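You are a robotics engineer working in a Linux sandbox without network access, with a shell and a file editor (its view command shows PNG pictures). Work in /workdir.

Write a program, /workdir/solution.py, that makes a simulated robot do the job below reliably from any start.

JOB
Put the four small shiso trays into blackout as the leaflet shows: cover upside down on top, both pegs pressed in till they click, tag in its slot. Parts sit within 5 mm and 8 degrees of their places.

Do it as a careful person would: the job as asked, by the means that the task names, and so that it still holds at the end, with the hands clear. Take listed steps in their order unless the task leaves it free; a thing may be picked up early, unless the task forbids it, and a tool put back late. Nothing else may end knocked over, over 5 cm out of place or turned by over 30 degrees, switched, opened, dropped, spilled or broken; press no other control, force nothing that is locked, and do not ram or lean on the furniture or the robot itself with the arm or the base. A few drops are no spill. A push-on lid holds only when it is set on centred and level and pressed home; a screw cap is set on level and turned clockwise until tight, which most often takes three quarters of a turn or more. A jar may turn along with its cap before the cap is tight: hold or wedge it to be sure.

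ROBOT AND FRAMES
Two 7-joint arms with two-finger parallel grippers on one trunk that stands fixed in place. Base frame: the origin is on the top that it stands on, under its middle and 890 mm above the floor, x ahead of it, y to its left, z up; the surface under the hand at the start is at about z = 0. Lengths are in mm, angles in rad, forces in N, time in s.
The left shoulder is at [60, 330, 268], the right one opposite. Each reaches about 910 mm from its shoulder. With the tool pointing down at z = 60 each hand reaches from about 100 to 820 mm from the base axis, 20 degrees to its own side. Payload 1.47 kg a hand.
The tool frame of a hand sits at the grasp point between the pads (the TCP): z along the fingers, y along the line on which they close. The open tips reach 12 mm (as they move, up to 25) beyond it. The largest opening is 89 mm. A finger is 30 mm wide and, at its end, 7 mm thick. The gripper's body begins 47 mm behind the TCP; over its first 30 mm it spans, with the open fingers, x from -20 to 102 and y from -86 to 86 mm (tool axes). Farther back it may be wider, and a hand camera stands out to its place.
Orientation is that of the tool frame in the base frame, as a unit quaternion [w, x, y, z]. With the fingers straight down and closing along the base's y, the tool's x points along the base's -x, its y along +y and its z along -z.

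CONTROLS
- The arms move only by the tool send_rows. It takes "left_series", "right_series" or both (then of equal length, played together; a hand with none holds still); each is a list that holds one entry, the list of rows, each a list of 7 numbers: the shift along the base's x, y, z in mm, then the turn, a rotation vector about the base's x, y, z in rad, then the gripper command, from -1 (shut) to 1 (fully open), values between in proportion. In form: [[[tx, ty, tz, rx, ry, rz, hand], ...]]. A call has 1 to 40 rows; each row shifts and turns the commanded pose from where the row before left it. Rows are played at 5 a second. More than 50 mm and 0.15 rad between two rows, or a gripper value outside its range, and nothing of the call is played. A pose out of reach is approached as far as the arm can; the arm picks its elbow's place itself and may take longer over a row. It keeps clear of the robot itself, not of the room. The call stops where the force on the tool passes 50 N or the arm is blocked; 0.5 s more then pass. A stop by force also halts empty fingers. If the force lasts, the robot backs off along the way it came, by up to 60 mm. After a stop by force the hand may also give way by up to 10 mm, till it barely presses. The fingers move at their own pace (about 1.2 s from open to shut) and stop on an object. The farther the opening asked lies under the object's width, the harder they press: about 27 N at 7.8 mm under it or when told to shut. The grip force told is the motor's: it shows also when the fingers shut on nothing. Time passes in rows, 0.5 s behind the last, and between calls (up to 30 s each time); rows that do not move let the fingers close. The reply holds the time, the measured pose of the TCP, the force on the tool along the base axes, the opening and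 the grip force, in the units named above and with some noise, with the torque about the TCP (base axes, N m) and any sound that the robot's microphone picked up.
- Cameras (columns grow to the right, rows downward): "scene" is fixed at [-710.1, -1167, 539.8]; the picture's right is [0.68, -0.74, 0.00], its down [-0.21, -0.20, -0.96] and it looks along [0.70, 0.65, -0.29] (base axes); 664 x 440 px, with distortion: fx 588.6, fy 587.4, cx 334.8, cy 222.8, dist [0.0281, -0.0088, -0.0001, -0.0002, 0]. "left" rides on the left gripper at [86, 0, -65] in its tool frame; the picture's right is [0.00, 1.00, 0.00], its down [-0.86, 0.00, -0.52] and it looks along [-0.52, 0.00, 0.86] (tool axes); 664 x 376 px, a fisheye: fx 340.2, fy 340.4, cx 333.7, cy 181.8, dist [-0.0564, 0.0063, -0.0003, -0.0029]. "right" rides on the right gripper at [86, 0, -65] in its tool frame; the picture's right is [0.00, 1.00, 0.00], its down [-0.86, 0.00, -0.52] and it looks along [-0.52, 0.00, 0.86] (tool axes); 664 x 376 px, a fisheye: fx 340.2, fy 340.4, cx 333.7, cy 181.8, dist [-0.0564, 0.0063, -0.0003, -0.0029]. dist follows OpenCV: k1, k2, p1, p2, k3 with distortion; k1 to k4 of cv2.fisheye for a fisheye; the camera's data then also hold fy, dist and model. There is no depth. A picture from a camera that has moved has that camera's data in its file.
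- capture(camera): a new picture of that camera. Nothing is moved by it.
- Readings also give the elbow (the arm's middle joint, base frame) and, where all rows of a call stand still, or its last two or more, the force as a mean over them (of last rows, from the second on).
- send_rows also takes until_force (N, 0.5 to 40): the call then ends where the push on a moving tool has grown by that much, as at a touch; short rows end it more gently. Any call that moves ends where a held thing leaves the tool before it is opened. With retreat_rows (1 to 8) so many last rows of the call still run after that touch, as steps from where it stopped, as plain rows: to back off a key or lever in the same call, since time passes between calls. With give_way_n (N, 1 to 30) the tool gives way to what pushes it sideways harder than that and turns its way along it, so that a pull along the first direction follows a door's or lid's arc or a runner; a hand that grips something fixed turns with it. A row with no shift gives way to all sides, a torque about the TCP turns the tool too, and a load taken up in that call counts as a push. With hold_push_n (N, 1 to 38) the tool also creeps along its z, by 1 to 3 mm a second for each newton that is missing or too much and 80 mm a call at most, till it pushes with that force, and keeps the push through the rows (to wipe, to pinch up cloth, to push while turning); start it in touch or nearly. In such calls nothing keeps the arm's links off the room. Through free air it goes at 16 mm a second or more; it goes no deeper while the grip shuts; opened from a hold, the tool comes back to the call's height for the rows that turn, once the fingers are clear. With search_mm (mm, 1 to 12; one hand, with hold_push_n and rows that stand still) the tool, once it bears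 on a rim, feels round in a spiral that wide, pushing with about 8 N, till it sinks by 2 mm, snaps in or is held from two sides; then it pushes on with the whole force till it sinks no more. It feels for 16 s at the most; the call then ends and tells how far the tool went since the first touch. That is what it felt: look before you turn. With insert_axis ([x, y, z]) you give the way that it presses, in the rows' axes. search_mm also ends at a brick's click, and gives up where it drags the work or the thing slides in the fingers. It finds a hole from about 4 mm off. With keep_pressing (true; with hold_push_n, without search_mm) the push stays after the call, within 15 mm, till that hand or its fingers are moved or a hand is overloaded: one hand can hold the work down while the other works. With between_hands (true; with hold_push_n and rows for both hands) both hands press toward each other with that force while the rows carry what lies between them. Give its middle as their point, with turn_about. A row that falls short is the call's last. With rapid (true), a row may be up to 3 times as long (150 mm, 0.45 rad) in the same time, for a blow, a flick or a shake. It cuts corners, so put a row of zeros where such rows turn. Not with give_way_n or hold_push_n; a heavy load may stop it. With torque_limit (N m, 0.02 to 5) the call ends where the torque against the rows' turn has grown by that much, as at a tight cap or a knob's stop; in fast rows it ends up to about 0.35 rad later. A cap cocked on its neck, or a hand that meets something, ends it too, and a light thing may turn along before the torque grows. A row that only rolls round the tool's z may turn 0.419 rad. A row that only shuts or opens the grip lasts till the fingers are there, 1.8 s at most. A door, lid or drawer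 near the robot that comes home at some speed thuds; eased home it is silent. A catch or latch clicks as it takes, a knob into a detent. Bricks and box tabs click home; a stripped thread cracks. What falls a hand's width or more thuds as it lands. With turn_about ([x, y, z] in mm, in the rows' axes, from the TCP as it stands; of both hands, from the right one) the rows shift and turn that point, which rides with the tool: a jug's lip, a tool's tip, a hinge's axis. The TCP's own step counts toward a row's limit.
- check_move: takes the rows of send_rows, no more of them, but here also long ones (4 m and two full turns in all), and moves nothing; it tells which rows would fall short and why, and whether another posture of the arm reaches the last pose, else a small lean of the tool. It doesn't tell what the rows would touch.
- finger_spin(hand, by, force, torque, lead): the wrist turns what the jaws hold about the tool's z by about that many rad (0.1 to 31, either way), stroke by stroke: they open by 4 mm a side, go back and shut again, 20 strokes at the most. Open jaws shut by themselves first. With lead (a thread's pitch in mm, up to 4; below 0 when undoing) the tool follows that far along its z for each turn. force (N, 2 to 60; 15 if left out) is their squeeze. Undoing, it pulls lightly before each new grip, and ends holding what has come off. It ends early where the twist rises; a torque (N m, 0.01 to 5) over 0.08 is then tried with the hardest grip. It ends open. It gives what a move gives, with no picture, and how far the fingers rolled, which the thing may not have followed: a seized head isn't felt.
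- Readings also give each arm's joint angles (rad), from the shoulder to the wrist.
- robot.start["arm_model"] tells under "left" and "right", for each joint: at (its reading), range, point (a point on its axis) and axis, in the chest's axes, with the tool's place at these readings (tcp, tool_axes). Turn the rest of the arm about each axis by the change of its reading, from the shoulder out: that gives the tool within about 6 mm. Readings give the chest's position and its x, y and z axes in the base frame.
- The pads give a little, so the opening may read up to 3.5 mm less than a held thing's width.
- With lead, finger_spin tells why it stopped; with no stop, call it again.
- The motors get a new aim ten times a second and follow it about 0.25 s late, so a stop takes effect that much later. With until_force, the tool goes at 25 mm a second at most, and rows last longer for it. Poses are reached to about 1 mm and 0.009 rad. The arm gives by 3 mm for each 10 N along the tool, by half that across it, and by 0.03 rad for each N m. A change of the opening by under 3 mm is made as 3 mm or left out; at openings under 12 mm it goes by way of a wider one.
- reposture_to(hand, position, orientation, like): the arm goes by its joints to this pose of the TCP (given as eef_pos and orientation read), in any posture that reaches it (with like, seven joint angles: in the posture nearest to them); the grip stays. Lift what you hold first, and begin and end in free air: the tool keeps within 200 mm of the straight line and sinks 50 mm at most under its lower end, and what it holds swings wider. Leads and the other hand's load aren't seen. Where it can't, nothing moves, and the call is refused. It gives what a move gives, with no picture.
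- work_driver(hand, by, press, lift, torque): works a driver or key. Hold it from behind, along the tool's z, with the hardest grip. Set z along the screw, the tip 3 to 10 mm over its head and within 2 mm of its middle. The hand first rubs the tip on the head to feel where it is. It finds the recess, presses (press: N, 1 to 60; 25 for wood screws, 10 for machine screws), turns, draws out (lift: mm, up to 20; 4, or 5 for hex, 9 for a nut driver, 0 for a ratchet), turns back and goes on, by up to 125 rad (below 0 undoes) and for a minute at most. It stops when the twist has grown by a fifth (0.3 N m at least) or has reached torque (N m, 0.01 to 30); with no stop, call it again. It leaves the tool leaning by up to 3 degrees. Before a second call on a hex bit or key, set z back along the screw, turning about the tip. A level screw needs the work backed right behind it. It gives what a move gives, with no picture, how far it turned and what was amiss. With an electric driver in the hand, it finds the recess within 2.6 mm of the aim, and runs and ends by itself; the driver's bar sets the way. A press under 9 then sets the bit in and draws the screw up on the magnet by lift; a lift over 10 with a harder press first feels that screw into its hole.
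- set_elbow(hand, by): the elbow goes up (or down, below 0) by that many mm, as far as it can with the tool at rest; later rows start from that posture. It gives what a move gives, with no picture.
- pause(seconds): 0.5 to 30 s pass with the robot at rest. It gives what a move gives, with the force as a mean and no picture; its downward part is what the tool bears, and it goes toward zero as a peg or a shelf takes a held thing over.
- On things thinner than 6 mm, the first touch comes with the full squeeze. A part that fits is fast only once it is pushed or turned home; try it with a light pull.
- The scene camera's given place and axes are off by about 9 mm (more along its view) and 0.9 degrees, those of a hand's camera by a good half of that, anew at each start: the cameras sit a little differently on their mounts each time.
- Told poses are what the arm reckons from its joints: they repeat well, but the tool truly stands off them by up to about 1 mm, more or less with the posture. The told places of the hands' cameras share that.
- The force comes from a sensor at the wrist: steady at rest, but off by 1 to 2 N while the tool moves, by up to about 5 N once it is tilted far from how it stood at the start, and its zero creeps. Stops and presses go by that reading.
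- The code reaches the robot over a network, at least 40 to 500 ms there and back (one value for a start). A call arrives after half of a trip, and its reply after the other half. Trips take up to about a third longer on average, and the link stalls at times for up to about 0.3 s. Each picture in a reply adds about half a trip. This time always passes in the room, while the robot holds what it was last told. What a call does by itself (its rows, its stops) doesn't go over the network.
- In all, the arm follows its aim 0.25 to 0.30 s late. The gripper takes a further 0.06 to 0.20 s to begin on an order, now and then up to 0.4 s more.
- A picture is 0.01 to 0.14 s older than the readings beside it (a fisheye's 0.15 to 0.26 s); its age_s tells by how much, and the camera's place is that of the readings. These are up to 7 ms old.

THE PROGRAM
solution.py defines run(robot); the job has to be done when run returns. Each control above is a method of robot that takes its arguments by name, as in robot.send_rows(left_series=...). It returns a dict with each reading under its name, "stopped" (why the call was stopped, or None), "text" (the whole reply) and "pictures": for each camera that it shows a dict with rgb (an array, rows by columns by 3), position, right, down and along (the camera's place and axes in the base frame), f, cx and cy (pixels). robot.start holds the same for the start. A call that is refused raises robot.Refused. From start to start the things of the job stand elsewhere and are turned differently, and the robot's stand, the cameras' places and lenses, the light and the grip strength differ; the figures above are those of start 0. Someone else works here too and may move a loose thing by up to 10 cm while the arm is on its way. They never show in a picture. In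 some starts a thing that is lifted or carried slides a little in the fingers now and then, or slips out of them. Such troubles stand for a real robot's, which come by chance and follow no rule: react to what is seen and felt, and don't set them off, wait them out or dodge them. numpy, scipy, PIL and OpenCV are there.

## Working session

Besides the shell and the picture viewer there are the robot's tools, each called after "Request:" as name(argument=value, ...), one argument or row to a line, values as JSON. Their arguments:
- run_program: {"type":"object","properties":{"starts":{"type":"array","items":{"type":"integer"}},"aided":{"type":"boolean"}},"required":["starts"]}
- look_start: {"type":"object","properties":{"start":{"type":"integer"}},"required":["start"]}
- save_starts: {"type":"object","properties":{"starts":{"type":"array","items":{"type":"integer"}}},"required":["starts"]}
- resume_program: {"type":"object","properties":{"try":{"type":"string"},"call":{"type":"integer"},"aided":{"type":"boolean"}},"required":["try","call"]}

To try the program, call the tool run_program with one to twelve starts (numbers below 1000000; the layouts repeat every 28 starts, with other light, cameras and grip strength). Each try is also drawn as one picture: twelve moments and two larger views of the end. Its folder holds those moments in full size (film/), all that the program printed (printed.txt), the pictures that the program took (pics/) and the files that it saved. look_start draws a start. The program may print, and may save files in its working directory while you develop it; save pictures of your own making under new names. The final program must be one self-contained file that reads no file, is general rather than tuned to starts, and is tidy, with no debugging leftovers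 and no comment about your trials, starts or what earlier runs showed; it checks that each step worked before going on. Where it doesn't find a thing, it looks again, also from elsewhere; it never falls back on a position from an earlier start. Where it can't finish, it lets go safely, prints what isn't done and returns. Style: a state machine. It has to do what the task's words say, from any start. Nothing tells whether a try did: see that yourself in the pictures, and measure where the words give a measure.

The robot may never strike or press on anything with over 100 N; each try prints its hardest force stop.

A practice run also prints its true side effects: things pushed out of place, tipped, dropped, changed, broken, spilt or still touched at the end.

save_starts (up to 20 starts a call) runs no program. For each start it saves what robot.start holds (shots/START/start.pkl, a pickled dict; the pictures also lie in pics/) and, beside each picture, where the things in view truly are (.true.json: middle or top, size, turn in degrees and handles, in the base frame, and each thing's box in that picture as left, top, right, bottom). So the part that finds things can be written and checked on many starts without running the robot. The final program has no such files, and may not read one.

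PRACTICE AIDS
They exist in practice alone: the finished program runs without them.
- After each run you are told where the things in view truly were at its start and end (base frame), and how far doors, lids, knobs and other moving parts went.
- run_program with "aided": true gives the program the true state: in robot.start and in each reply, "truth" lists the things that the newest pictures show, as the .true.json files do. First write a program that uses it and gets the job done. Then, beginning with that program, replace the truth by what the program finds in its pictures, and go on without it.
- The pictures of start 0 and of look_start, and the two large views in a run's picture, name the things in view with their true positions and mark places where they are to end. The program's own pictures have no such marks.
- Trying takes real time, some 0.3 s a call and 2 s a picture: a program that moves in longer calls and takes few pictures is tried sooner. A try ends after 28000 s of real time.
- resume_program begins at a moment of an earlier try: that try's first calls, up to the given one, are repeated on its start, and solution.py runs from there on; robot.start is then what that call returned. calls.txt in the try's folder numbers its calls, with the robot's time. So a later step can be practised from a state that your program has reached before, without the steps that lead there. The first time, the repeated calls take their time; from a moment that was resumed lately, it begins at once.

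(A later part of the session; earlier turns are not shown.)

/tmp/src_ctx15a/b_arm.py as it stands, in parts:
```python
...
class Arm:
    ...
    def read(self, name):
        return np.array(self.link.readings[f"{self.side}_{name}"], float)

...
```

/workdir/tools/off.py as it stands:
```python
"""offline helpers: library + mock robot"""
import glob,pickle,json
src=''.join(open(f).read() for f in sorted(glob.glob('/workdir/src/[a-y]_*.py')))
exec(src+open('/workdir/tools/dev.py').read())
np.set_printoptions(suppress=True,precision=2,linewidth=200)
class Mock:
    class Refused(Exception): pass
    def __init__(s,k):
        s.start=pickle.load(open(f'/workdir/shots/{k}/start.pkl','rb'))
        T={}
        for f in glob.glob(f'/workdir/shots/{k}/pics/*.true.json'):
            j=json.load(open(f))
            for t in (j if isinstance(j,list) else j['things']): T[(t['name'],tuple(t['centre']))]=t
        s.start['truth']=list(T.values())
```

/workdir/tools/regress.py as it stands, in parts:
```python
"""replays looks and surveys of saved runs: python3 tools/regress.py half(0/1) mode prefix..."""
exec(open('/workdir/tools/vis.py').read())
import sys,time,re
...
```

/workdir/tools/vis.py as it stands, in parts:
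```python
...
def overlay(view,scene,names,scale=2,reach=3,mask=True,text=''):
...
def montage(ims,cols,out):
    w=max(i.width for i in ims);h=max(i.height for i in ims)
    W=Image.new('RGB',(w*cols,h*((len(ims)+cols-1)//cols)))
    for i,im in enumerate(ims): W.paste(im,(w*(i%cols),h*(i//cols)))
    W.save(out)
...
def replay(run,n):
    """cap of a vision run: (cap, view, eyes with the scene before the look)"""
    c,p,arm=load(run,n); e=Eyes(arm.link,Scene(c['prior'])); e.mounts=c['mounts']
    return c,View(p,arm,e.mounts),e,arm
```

Request:
run_program(
  starts=[130,131,132,133,134,135,136,137,138,139,140,141],
)

```text
start 130: the program ran to its end; ended at 815 s after 486 calls; force stops 0; side effects: none; picture: runs/061_start130/film.png
truly, at the start (base frame, mm): square watering tray middle [259.0, -121.0, 28.0], turned -176.0 degrees; small shiso tray middle [285.0, 295.0, 40.0], turned -91.0 degrees; small shiso tray middle [423.0, 155.0, 40.0], turned 0.0 degrees; small shiso tray middle [285.0, 155.0, 40.0], turned 91.0 degrees; small shiso tray middle [539.0, 300.0, 32.0], turned 158.0 degrees; square cover tray middle [313.0, -467.0, 28.0], turned -169.0 degrees; crop tag middle [187.0, 300.0, 37.0], turned -90.0 degrees; rim peg middle [187.0, 215.0, 29.0], turned -90.0 degrees; rim peg middle [176.0, 83.0, 17.0], turned 164.0 degrees; misting bottle trigger middle [269.0, 458.0, 184.0], turned to -0.0 degrees (shut 0.0, open 20.0); blackout leaflet middle [595.0, -100.0, 133.0], turned -90.0 degrees; tray work board middle [325.0, -100.0, 17.0], turned -90.0 degrees; misting bottle middle [239.0, 463.0, 114.0], turned 170.0 degrees
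truly, at the end (base frame, mm): square watering tray middle [259.0, -122.0, 28.0], turned -176.0 degrees; square cover tray middle [260.0, -131.0, 68.0], turned 4.0 degrees; crop tag middle [250.0, 0.0, 51.0], turned 4.0 degrees; rim peg middle [126.0, -140.0, 54.0], turned 4.0 degrees; rim peg middle [393.0, -122.0, 54.0], turned 35.0 degrees; misting bottle trigger middle [269.0, 458.0, 184.0], turned to -0.0 degrees (shut 0.0, open 20.0); misting bottle middle [239.0, 463.0, 114.0], turned 170.0 degrees
truly, parts that move: misting bottle trigger turns from 0 (shut) to 20 (open) degrees: -0 at the start, -0 to -0 on the way, -0 at the end
The blackout set is complete.

start 131: the program ran to its end; ended at 826 s after 419 calls; force stops 0; side effects: none; picture: runs/061_start131/film.png
truly, at the start (base frame, mm): square watering tray middle [326.0, 222.0, 28.0], turned -90.0 degrees; small shiso tray middle [282.0, 598.0, 40.0], turned -91.0 degrees; small shiso tray middle [419.0, 457.0, 40.0], turned 0.0 degrees; small shiso tray middle [281.0, 458.0, 40.0], turned 91.0 degrees; small shiso tray middle [466.0, 617.0, 40.0], turned -105.0 degrees; square cover tray middle [232.0, -120.0, 28.0], turned 2.0 degrees; crop tag middle [184.0, 603.0, 37.0], turned -90.0 degrees; rim peg middle [190.0, 392.0, 17.0], turned 175.0 degrees; rim peg middle [183.0, 458.0, 29.0], turned -90.0 degrees; misting bottle trigger middle [269.0, 758.0, 184.0], turned to -0.0 degrees (shut 0.0, open 20.0); misting bottle middle [239.0, 763.0, 114.0], turned 170.0 degrees; blackout leaflet middle [600.0, 274.0, 133.0], turned -90.0 degrees; tray work board middle [319.0, 202.0, 17.0], turned -90.0 degrees
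truly, at the end (base frame, mm): square watering tray middle [327.0, 222.0, 28.0], turned -90.0 degrees; square cover tray middle [325.0, 222.0, 68.0], turned -85.0 degrees; crop tag middle [184.0, 603.0, 37.0], turned -90.0 degrees; rim peg middle [185.0, 332.0, 17.0], turned 174.0 degrees; rim peg middle [336.0, 88.0, 54.0], turned 121.0 degrees; misting bottle trigger middle [269.0, 758.0, 184.0], turned to -0.0 degrees (shut 0.0, open 20.0); misting bottle middle [239.0, 763.0, 114.0], turned 170.0 degrees; tray work board middle [320.0, 202.0, 17.0], turned -90.0 degrees; blackout leaflet middle [600.0, 274.0, 133.0], turned -90.0 degrees
truly, parts that move: misting bottle trigger turns from 0 (shut) to 20 (open) degrees: -0 at the start, -0 to -0 on the way, -0 at the end
peg_to_tray: the fingers missed peg 1, 0 mm apart
place_peg: no way to take peg 1
place_peg: no way to take peg 1
place_peg: no way to take peg 1
place_peg: no way to take peg 1
place_peg: no way to take peg 1
place_peg: no way to take peg 1
place_peg: no way to take peg 1
Not done: peg 1, tag

start 132: the program ran to its end; ended at 770 s after 507 calls; force stops 0; side effects: none; picture: runs/061_start132/film.png
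truly, at the start (base frame, mm): square watering tray middle [331.0, -80.0, 28.0], turned -90.0 degrees; small shiso tray middle [296.0, 345.0, 40.0], turned -99.0 degrees; small shiso tray middle [457.0, 189.0, 40.0], turned 76.0 degrees; small shiso tray middle [285.0, 155.0, 40.0], turned 91.0 degrees; small shiso tray middle [547.0, 331.0, 32.0], turned 91.0 degrees; square cover tray middle [321.0, -459.0, 28.0], turned -91.0 degrees; crop tag middle [187.0, 300.0, 37.0], turned -90.0 degrees; rim peg middle [187.0, 215.0, 29.0], turned -90.0 degrees; rim peg middle [174.0, 63.0, 17.0], turned -59.0 degrees; misting bottle middle [239.0, 463.0, 114.0], turned 170.0 degrees; blackout leaflet middle [595.0, -100.0, 133.0], turned -90.0 degrees; tray work board middle [325.0, -100.0, 17.0], turned -90.0 degrees
truly, at the end (base frame, mm): square watering tray middle [332.0, -80.0, 28.0], turned -90.0 degrees; square cover tray middle [341.0, -80.0, 68.0], turned 91.0 degrees; crop tag middle [209.0, -81.0, 51.0], turned 90.0 degrees; rim peg middle [339.0, 54.0, 54.0], turned -64.0 degrees; rim peg middle [341.0, -214.0, 54.0], turned -81.0 degrees; misting bottle trigger middle [269.0, 458.0, 184.0], turned to -0.0 degrees (shut 0.0, open 20.0); misting bottle middle [239.0, 463.0, 114.0], turned 170.0 degrees
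truly, parts that move: misting bottle trigger turns from 0 (shut) to 20 (open) degrees: -0 at the start, -0 to -0 on the way, -0 at the end
seat_pot: the fingers missed pink, 0 mm apart
The blackout set is complete.

start 133: the program ran to its end; ended at 742 s after 441 calls; force stops 0; side effects: none; picture: runs/061_start133/film.png
truly, at the start (base frame, mm): square watering tray middle [320.0, -176.0, 28.0], turned -91.0 degrees; small shiso tray middle [282.0, 200.0, 40.0], turned -92.0 degrees; small shiso tray middle [417.0, 57.0, 40.0], turned -1.0 degrees; small shiso tray middle [279.0, 60.0, 40.0], turned 90.0 degrees; small shiso tray middle [475.0, 228.0, 40.0], turned -161.0 degrees; square cover tray middle [318.0, -573.0, 28.0], turned 89.0 degrees; crop tag middle [184.0, 207.0, 37.0], turned -91.0 degrees; rim peg middle [209.0, 101.0, 17.0], turned 164.0 degrees; rim peg middle [125.0, 62.0, 9.0], turned -147.0 degrees; misting bottle trigger middle [269.0, 358.0, 184.0], turned to -0.0 degrees (shut 0.0, open 20.0); blackout leaflet middle [604.0, -180.0, 133.0], turned -90.0 degrees; tray work board middle [313.0, -196.0, 17.0], turned -91.0 degrees; misting bottle middle [239.0, 363.0, 114.0], turned 170.0 degrees
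truly, at the end (base frame, mm): square watering tray middle [321.0, -172.0, 28.0], turned -91.0 degrees; small shiso tray middle [386.0, -119.0, 46.0], turned -91.0 degrees; small shiso tray middle [276.0, -117.0, 46.0], turned -1.0 degrees; small shiso tray middle [382.0, -228.0, 46.0], turned 88.0 degrees; small shiso tray middle [274.0, -227.0, 46.0], turned 179.0 degrees; square cover tray middle [331.0, -172.0, 68.0], turned -91.0 degrees; crop tag middle [199.0, -170.0, 51.0], turned 89.0 degrees; rim peg middle [333.0, -38.0, 54.0], turned 82.0 degrees; rim peg middle [327.0, -306.0, 55.0], turned 24.0 degrees
truly, parts that move: misting bottle trigger turns from 0 (shut) to 20 (open) degrees: -0 at the start, -0 to -0 on the way, -0 at the end
seat_pot: the fingers missed purple, 0 mm apart
The blackout set is complete.

start 134: the program ran to its end; ended at 817 s after 516 calls; force stops 0; side effects: none; picture: runs/061_start134/film.png
truly, at the start (base frame, mm): square watering tray middle [331.0, -180.0, 28.0], turned -90.0 degrees; small shiso tray middle [291.0, 243.0, 40.0], turned 177.0 degrees; small shiso tray middle [423.0, 55.0, 40.0], turned 0.0 degrees; small shiso tray middle [285.0, 55.0, 40.0], turned 91.0 degrees; small shiso tray middle [478.0, 192.0, 40.0], turned -162.0 degrees; square cover tray middle [288.0, -493.0, 28.0], turned -167.0 degrees; crop tag middle [187.0, 200.0, 37.0], turned -90.0 degrees; rim peg middle [180.0, -52.0, 17.0], turned -63.0 degrees; rim peg middle [200.0, 26.0, 17.0], turned -91.0 degrees; misting bottle trigger middle [269.0, 358.0, 184.0], turned to -0.0 degrees (shut 0.0, open 20.0); tray work board middle [325.0, -200.0, 17.0], turned -90.0 degrees; misting bottle middle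 [239.0, 363.0, 114.0], turned 170.0 degrees; blackout leaflet middle [604.0, -201.0, 133.0], turned -90.0 degrees
truly, at the end (base frame, mm): square watering tray middle [331.0, -180.0, 28.0], turned -90.0 degrees; square cover tray middle [339.0, -180.0, 68.0], turned 90.0 degrees; crop tag middle [208.0, -181.0, 51.0], turned 90.0 degrees; rim peg middle [339.0, -314.0, 54.0], turned -98.0 degrees; rim peg middle [340.0, -46.0, 54.0], turned 98.0 degrees
truly, parts that move: misting bottle trigger turns from 0 (shut) to 20 (open) degrees: -0 at the start, -0 to -0 on the way, -0 at the end
seat_pot: something is not where it was
The blackout set is complete.

start 135: the program ran to its end; ended at 906 s after 540 calls; force stops 0; side effects: none; picture: runs/061_start135/film.png
truly, at the start (base frame, mm): square watering tray middle [326.0, -77.0, 28.0], turned -90.0 degrees; small shiso tray middle [281.0, 298.0, 40.0], turned -91.0 degrees; small shiso tray middle [418.0, 158.0, 40.0], turned 0.0 degrees; small shiso tray middle [280.0, 158.0, 40.0], turned 91.0 degrees; small shiso tray middle [458.0, 373.0, 38.0], turned -172.0 degrees; square cover tray middle [307.0, -500.0, 28.0], turned -173.0 degrees; crop tag middle [183.0, 304.0, 37.0], turned -90.0 degrees; rim peg middle [131.0, 63.0, 9.0], turned 12.0 degrees; rim peg middle [182.0, 111.0, 17.0], turned -47.0 degrees; misting bottle trigger middle [269.0, 458.0, 184.0], turned to -0.0 degrees (shut 0.0, open 20.0); misting bottle middle [239.0, 463.0, 114.0], turned 170.0 degrees; blackout leaflet middle [595.0, -100.0, 133.0], turned -90.0 degrees; tray work board middle [319.0, -97.0, 17.0], turned -90.0 degrees
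truly, at the end (base frame, mm): square watering tray middle [327.0, -77.0, 28.0], turned -90.0 degrees; square cover tray middle [336.0, -77.0, 68.0], turned 90.0 degrees; crop tag middle [205.0, -77.0, 51.0], turned 90.0 degrees; rim peg middle [335.0, -211.0, 55.0], turned 139.0 degrees; rim peg middle [336.0, 57.0, 54.0], turned 75.0 degrees; misting bottle trigger middle [269.0, 458.0, 184.0], turned to -0.0 degrees (shut 0.0, open 20.0); misting bottle middle [239.0, 463.0, 114.0], turned 170.0 degrees
truly, parts that move: misting bottle trigger turns from 0 (shut) to 20 (open) degrees: -0 at the start, -0 to -0 on the way, -0 at the end
seat_pot: the fingers missed orange, 0 mm apart
lay_cover: stopped in row 9 (right hand): the held thing left the tool; the commanded pose is now the measured
The blackout set is complete.

start 136: the program ran to its end; ended at 873 s after 555 calls; force stops 0; side effects: none; picture: runs/061_start136/film.png
truly, at the start (base frame, mm): square watering tray middle [331.0, -180.0, 28.0], turned -90.0 degrees; small shiso tray middle [285.0, 195.0, 40.0], turned -91.0 degrees; small shiso tray middle [423.0, 55.0, 40.0], turned 0.0 degrees; small shiso tray middle [296.0, 42.0, 40.0], turned -172.0 degrees; small shiso tray middle [450.0, 254.0, 40.0], turned 140.0 degrees; square cover tray middle [338.0, -572.0, 28.0], turned -79.0 degrees; crop tag middle [187.0, 200.0, 37.0], turned -90.0 degrees; rim peg middle [181.0, 19.0, 17.0], turned -143.0 degrees; rim peg middle [178.0, -194.0, 17.0], turned 36.0 degrees; misting bottle trigger middle [269.0, 358.0, 184.0], turned to -0.0 degrees (shut 0.0, open 20.0); tray work board middle [325.0, -200.0, 17.0], turned -90.0 degrees; blackout leaflet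 middle [601.0, -215.0, 133.0], turned -91.0 degrees; misting bottle middle [239.0, 363.0, 114.0], turned 170.0 degrees
truly, at the end (base frame, mm): square watering tray middle [333.0, -180.0, 28.0], turned -90.0 degrees; small shiso tray middle [397.0, -125.0, 46.0], turned -90.0 degrees; small shiso tray middle [288.0, -126.0, 46.0], turned 0.0 degrees; small shiso tray middle [396.0, -234.0, 46.0], turned 180.0 degrees; small shiso tray middle [289.0, -234.0, 46.0], turned -180.0 degrees; square cover tray middle [342.0, -180.0, 68.0], turned 90.0 degrees; crop tag middle [211.0, -180.0, 51.0], turned 90.0 degrees; rim peg middle [342.0, -46.0, 54.0], turned 105.0 degrees; rim peg middle [342.0, -314.0, 54.0], turned -87.0 degrees
truly, parts that move: misting bottle trigger turns from 0 (shut) to 20 (open) degrees: -0 at the start, -0 to -0 on the way, -0 at the end
seat_pot: stopped in row 5 (left hand): the held thing left the tool; the commanded pose is now the measured o
lay_cover: stopped in row 9 (right hand): the held thing left the tool; the commanded pose is now the measured
lay_cover: stopped in row 16 (right hand): the held thing left the tool; the commanded pose is now the measure
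The blackout set is complete.

start 137: the program ran to its end; ended at 840 s after 436 calls; force stops 0; side effects: none; picture: runs/061_start137/film.png
truly, at the start (base frame, mm): square watering tray middle [331.0, 220.0, 28.0], turned -90.0 degrees; small shiso tray middle [285.0, 595.0, 40.0], turned -91.0 degrees; small shiso tray middle [426.0, 441.0, 40.0], turned -97.0 degrees; small shiso tray middle [285.0, 455.0, 40.0], turned 91.0 degrees; small shiso tray middle [452.0, 610.0, 40.0], turned -56.0 degrees; square cover tray middle [247.0, -114.0, 28.0], turned -170.0 degrees; crop tag middle [187.0, 600.0, 37.0], turned -90.0 degrees; rim peg middle [187.0, 515.0, 29.0], turned -90.0 degrees; rim peg middle [187.0, 455.0, 29.0], turned -90.0 degrees; misting bottle trigger middle [269.0, 758.0, 184.0], turned to -0.0 degrees (shut 0.0, open 20.0); misting bottle middle [239.0, 763.0, 114.0], turned 170.0 degrees; blackout leaflet middle [595.0, 200.0, 133.0], turned -90.0 degrees; tray work board middle [325.0, 200.0, 17.0], turned -90.0 degrees
truly, at the end (base frame, mm): square watering tray middle [332.0, 220.0, 28.0], turned -90.0 degrees; square cover tray middle [340.0, 220.0, 68.0], turned 90.0 degrees; crop tag middle [209.0, 222.0, 51.0], turned -90.0 degrees; rim peg middle [339.0, 86.0, 55.0], turned 91.0 degrees; rim peg middle [341.0, 354.0, 55.0], turned -94.0 degrees; misting bottle trigger middle [269.0, 758.0, 184.0], turned to -0.0 degrees (shut 0.0, open 20.0); misting bottle middle [239.0, 763.0, 114.0], turned 170.0 degrees
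truly, parts that move: misting bottle trigger turns from 0 (shut) to 20 (open) degrees: -0 at the start, -0 to -0 on the way, -0 at the end
The blackout set is complete.

start 138: the program ran to its end; ended at 759 s after 456 calls; force stops 0; side effects: none; picture: runs/061_start138/film.png
truly, at the start (base frame, mm): square watering tray middle [273.0, -150.0, 28.0], turned 177.0 degrees; small shiso tray middle [283.0, 250.0, 40.0], turned -91.0 degrees; small shiso tray middle [422.0, 110.0, 40.0], turned 0.0 degrees; small shiso tray middle [284.0, 110.0, 40.0], turned 91.0 degrees; small shiso tray middle [459.0, 275.0, 40.0], turned -149.0 degrees; square cover tray middle [327.0, -539.0, 28.0], turned -8.0 degrees; crop tag middle [185.0, 255.0, 37.0], turned -90.0 degrees; rim peg middle [191.0, 52.0, 17.0], turned -117.0 degrees; rim peg middle [209.0, 166.0, 17.0], turned -17.0 degrees; misting bottle trigger middle [269.0, 458.0, 184.0], turned to -0.0 degrees (shut 0.0, open 20.0); blackout leaflet middle [595.0, -100.0, 133.0], turned -90.0 degrees; tray work board middle [324.0, -145.0, 17.0], turned -90.0 degrees; misting bottle middle [239.0, 463.0, 114.0], turned 170.0 degrees
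truly, at the end (base frame, mm): square watering tray middle [274.0, -149.0, 28.0], turned 177.0 degrees; square cover tray middle [273.0, -157.0, 68.0], turned 177.0 degrees; crop tag middle [280.0, -27.0, 51.0], turned 177.0 degrees; rim peg middle [139.0, -152.0, 54.0], turned -174.0 degrees; rim peg middle [407.0, -164.0, 54.0], turned -52.0 degrees; misting bottle trigger middle [269.0, 458.0, 184.0], turned to -0.0 degrees (shut 0.0, open 20.0); misting bottle middle [239.0, 463.0, 114.0], turned 170.0 degrees
truly, parts that move: misting bottle trigger turns from 0 (shut) to 20 (open) degrees: -0 at the start, -0 to -0 on the way, -0 at the end
The blackout set is complete.

start 139: the program ran to its end; ended at 921 s after 580 calls; force stops 0; side effects: none; picture: runs/061_start139/film.png
truly, at the start (base frame, mm): square watering tray middle [331.0, -130.0, 28.0], turned -90.0 degrees; small shiso tray middle [285.0, 245.0, 40.0], turned -91.0 degrees; small shiso tray middle [463.0, 135.0, 40.0], turned -2.0 degrees; small shiso tray middle [285.0, 105.0, 40.0], turned 91.0 degrees; small shiso tray middle [492.0, 277.0, 39.0], turned -155.0 degrees; square cover tray middle [309.0, -434.0, 28.0], turned 179.0 degrees; crop tag middle [187.0, 250.0, 37.0], turned -90.0 degrees; rim peg middle [190.0, 63.0, 17.0], turned -107.0 degrees; rim peg middle [219.0, 107.0, 17.0], turned -22.0 degrees; misting bottle trigger middle [269.0, 408.0, 184.0], turned to -0.0 degrees (shut 0.0, open 20.0); blackout leaflet middle [595.0, -150.0, 133.0], turned -90.0 degrees; tray work board middle [325.0, -150.0, 17.0], turned -90.0 degrees; misting bottle middle [239.0, 413.0, 114.0], turned 170.0 degrees
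truly, at the end (base frame, mm): square watering tray middle [332.0, -130.0, 28.0], turned -90.0 degrees; square cover tray middle [341.0, -130.0, 68.0], turned -91.0 degrees; crop tag middle [210.0, -130.0, 51.0], turned 90.0 degrees; rim peg middle [340.0, -264.0, 54.0], turned -78.0 degrees; rim peg middle [342.0, 4.0, 54.0], turned 62.0 degrees; misting bottle trigger middle [269.0, 408.0, 184.0], turned to -0.0 degrees (shut 0.0, open 20.0); misting bottle middle [239.0, 413.0, 114.0], turned 170.0 degrees
truly, parts that move: misting bottle trigger turns from 0 (shut) to 20 (open) degrees: -0 at the start, -0 to -0 on the way, -0 at the end
seat_pot: stopped in row 5 (left hand): the held thing left the tool; the commanded pose is now the measured o
peg_to_tray: something is not where it was
shift_part: stopped in row 5 (left hand): the held thing left the tool; the commanded pose is now the measured
insert_tag: stopped in row 4 (right hand): the held thing left the tool; the commanded pose is now the measure
The blackout set is complete.

start 140: the program ran to its end; ended at 980 s after 532 calls; force stops 0; side effects: none; picture: runs/061_start140/film.png
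truly, at the start (base frame, mm): square watering tray middle [326.0, -191.0, 28.0], turned -90.0 degrees; small shiso tray middle [280.0, 184.0, 40.0], turned -91.0 degrees; small shiso tray middle [418.0, 44.0, 40.0], turned 0.0 degrees; small shiso tray middle [280.0, 44.0, 40.0], turned 91.0 degrees; small shiso tray middle [479.0, 182.0, 40.0], turned 108.0 degrees; square cover tray middle [296.0, -588.0, 28.0], turned -157.0 degrees; crop tag middle [182.0, 190.0, 37.0], turned -90.0 degrees; rim peg middle [185.0, -7.0, 17.0], turned 174.0 degrees; rim peg middle [209.0, 110.0, 17.0], turned -83.0 degrees; misting bottle trigger middle [269.0, 358.0, 184.0], turned to -0.0 degrees (shut 0.0, open 20.0); blackout leaflet middle [595.0, -203.0, 133.0], turned -91.0 degrees; tray work board middle [319.0, -211.0, 17.0], turned -90.0 degrees; misting bottle middle [239.0, 363.0, 114.0], turned 170.0 degrees
truly, at the end (base frame, mm): square watering tray middle [327.0, -186.0, 28.0], turned -90.0 degrees; square cover tray middle [335.0, -186.0, 68.0], turned 90.0 degrees; crop tag middle [204.0, -186.0, 51.0], turned -90.0 degrees; rim peg middle [336.0, -320.0, 55.0], turned -99.0 degrees; rim peg middle [335.0, -52.0, 55.0], turned 155.0 degrees
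truly, parts that move: misting bottle trigger turns from 0 (shut) to 20 (open) degrees: -0 at the start, -0 to -0 on the way, -0 at the end
shift_part: stopped in row 6 (right hand): the held thing left the tool; the commanded pose is now the measure
insert_tag: stopped in row 5 (right hand): the held thing left the tool; the commanded pose is now the measure
The blackout set is complete.

start 141: the program ran to its end; ended at 1012 s after 538 calls; force stops 0; side effects: none; picture: runs/061_start141/film.png
truly, at the start (base frame, mm): square watering tray middle [331.0, -180.0, 28.0], turned -90.0 degrees; small shiso tray middle [285.0, 195.0, 40.0], turned -91.0 degrees; small shiso tray middle [423.0, 55.0, 40.0], turned 0.0 degrees; small shiso tray middle [285.0, 55.0, 40.0], turned 91.0 degrees; small shiso tray middle [499.0, 314.0, 32.0], turned 169.0 degrees; square cover tray middle [284.0, -564.0, 28.0], turned -22.0 degrees; crop tag middle [187.0, 200.0, 37.0], turned -90.0 degrees; rim peg middle [171.0, 19.0, 17.0], turned 17.0 degrees; rim peg middle [185.0, 145.0, 17.0], turned 152.0 degrees; misting bottle trigger middle [269.0, 358.0, 184.0], turned to -0.0 degrees (shut 0.0, open 20.0); misting bottle middle [239.0, 363.0, 114.0], turned 170.0 degrees; blackout leaflet middle [595.0, -200.0, 133.0], turned -90.0 degrees; tray work board middle [325.0, -200.0, 17.0], turned -90.0 degrees
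truly, at the end (base frame, mm): square watering tray middle [333.0, -180.0, 28.0], turned -90.0 degrees; square cover tray middle [342.0, -180.0, 68.0], turned 90.0 degrees; rim peg middle [341.0, -46.0, 54.0], turned 64.0 degrees; rim peg middle [341.0, -314.0, 55.0], turned -82.0 degrees
truly, parts that move: misting bottle trigger turns from 0 (shut) to 20 (open) degrees: -0 at the start, -0 to -0 on the way, -0 at the end
seat_pot: the fingers missed purple, 0 mm apart
The blackout set is complete.
```

```bash
cd /workdir; grep -vE "GLIDE" runs/061_start131/log.txt | cut -c1-170 | awk '/== place_peg/{f=1} f' | grep -vE "^ +send_rows" | head -44; cat > /tmp/v1.py <<'E'
exec(open('/workdir/tools/vis.py').read())
ims=[]
N=len(glob.glob('/workdir/runs/061_start131/cap_*')); M=len(glob.glob('/workdir/runs/061_start141/cap_*'))
for r,n in (('061_start131',N),('061_start131',N-3),('061_start141',M-1),('061_start141',M)):
    c,v,e,a=replay(r,n); ims.append(overlay(v,e.scene,[],scale=1.2,mask=False,text=f'{r} {n}'))
montage(ims,2,'/workdir/view/a.png')
E
python3 /tmp/v1.py
```

```text
== place_peg peg 1 391.1
   plan left 0.1 tilt 25 args [3.93, 0.0]
   see 33  cover [322.5, 220.7, 48.0] yaw 4 tilt 180 moved 0.3
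== peg_to_tray peg 2 395.0
   plan left 1.9 tilt 22 args [[5.63, 0.0, 31.46], 1.05]
   see 34  peg 2 [183.2, 458.4, 29.0] yaw -3 tilt 0 moved 0.5
   plan left 0.3 tilt 22 args [[5.63, 0.0, 31.46], 0.0]
   see 35  tray [334.5, 222.2, 48.0] yaw 180 tilt 0 moved 0.3
   see 35  cover [321.7, 221.3, 48.0] yaw 4 tilt 180 moved 1.0
   see 35  peg 2 [333.8, 88.3, 127.5] yaw -150 tilt 1 moved 1.0
== seek peg 2 426.0 [330.96  82.4  102.62]
== seek peg 2 434.9 [334.07  83.05  96.57]
   see 36  tray [335.6, 222.6, 48.0] yaw -180 tilt 0 moved 1.1
   see 36  cover [325.0, 221.6, 48.8] yaw 5 tilt 180 moved 3.4
   see 36  peg 2 [336.5, 88.0, 61.8] yaw -151 tilt 0 moved 1.2
== press_peg peg 2 448.7
   plan left 0.2 tilt 0 args [-2.09, 0.0, 0.0]
   see 37  tray [335.6, 222.2, 48.0] yaw -180 tilt 0 moved 0.3
   see 37  cover [325.1, 221.6, 48.8] yaw 5 tilt 180 moved 0.2
   see 37  peg 2 [336.2, 88.5, 53.9] yaw -90 tilt 0 moved 0.3
== place_peg peg 1 471.9
   plan left 0.3 tilt 25 args [0.79, 0.0]
   see 38  cover [325.2, 222.4, 48.8] yaw 5 tilt 180 moved 0.8
== peg_to_tray peg 1 480.3
   plan left 1.9 tilt 45 args [[21.21, 0.0, 20.19], 0.0]
   see 39  peg 1 [190.0, 392.1, 17.0] yaw -100 tilt 90 moved 0.7
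peg_to_tray: the fingers missed peg 1, 0 mm apart
== recover peg 1 502.4
== find_again peg 1 505.6
   plan left 0.7 tilt 25 args [4.71, 0.0]
   found 40 True 0.77 45 peg 1 [185.6, 331.6, 17.0] yaw 88 tilt 90
== place_peg peg 1 518.6
   plan left 0.2 tilt 25 args [3.93, 0.0]
   see 41  cover [325.5, 222.2, 48.8] yaw 5 tilt 180 moved 0.4
place_peg: no way to take peg 1
== recover peg 1 526.4
   plan right 0.4 tilt 25 args [2.36, 0.0]
   see 42  peg 1 [184.9, 331.3, 17.0] yaw 93 tilt 90 moved 0.7
== place_peg peg 1 570.1
   plan right 0.2 tilt 25 args [2.36, 0.0]
   see 43  cover [325.0, 222.0, 48.8] yaw 5 tilt 180 moved 0.5
place_peg: no way to take peg 1
== recover peg 1 574.6
   plan right 0.3 tilt 25 args [2.36, 0.0]
```

View /workdir/view/a.png

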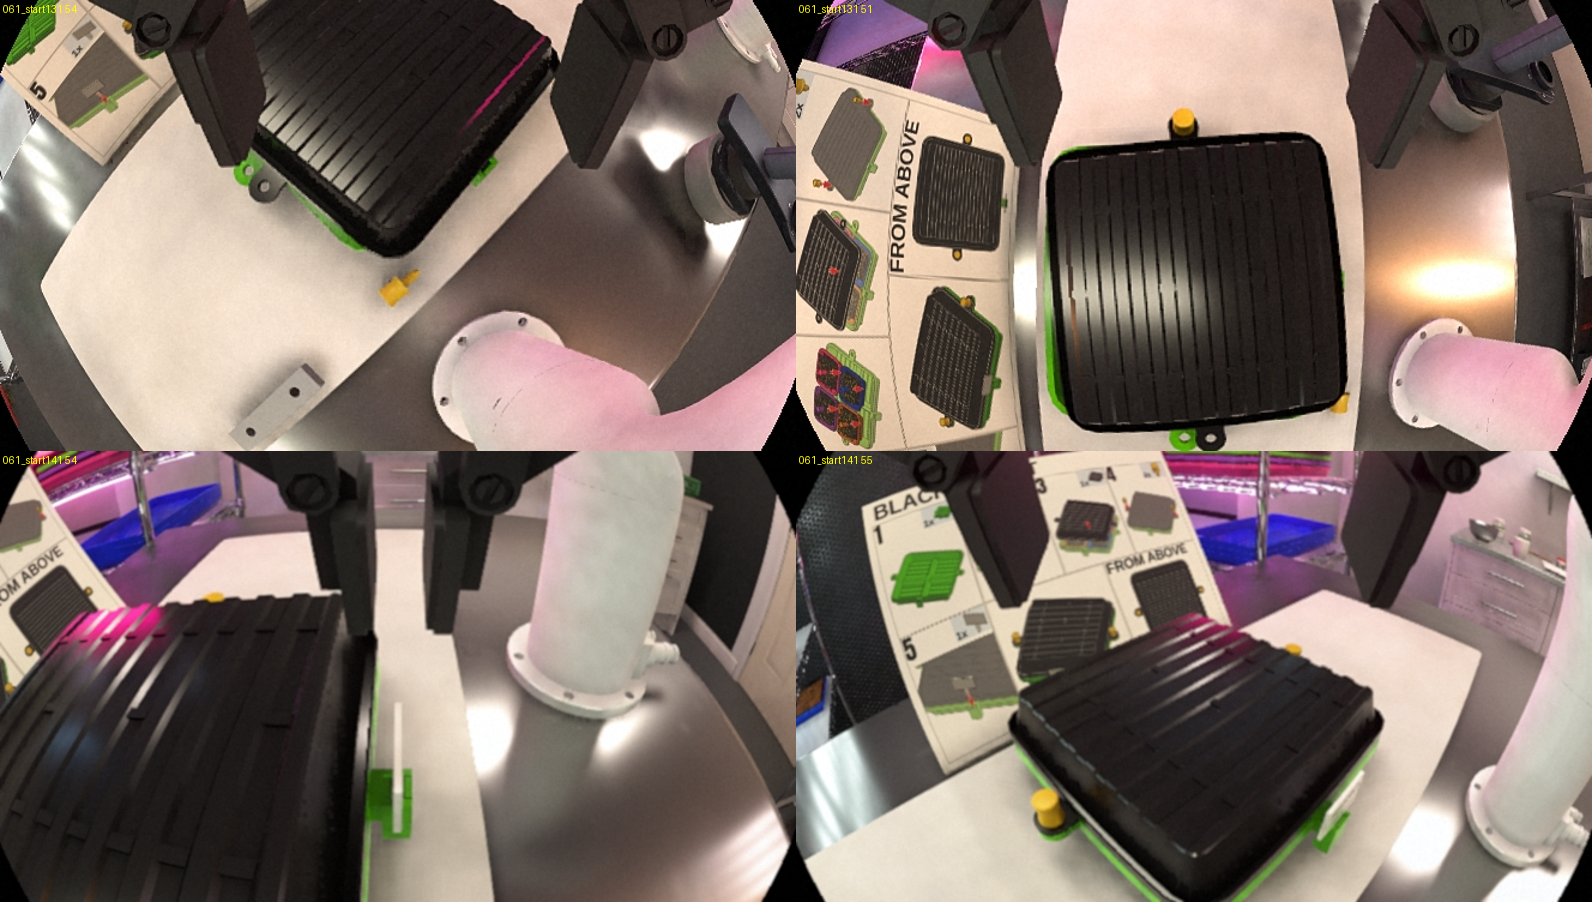

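```bash
cd /workdir && wc -l src/*
```

```text
   135 src/a_head.py
   400 src/b_arm.py
   285 src/c_parts.py
   121 src/d_shapes.py
   508 src/e_eyes.py
   405 src/f_plans.py
   477 src/g_job.py
  2331 total
```

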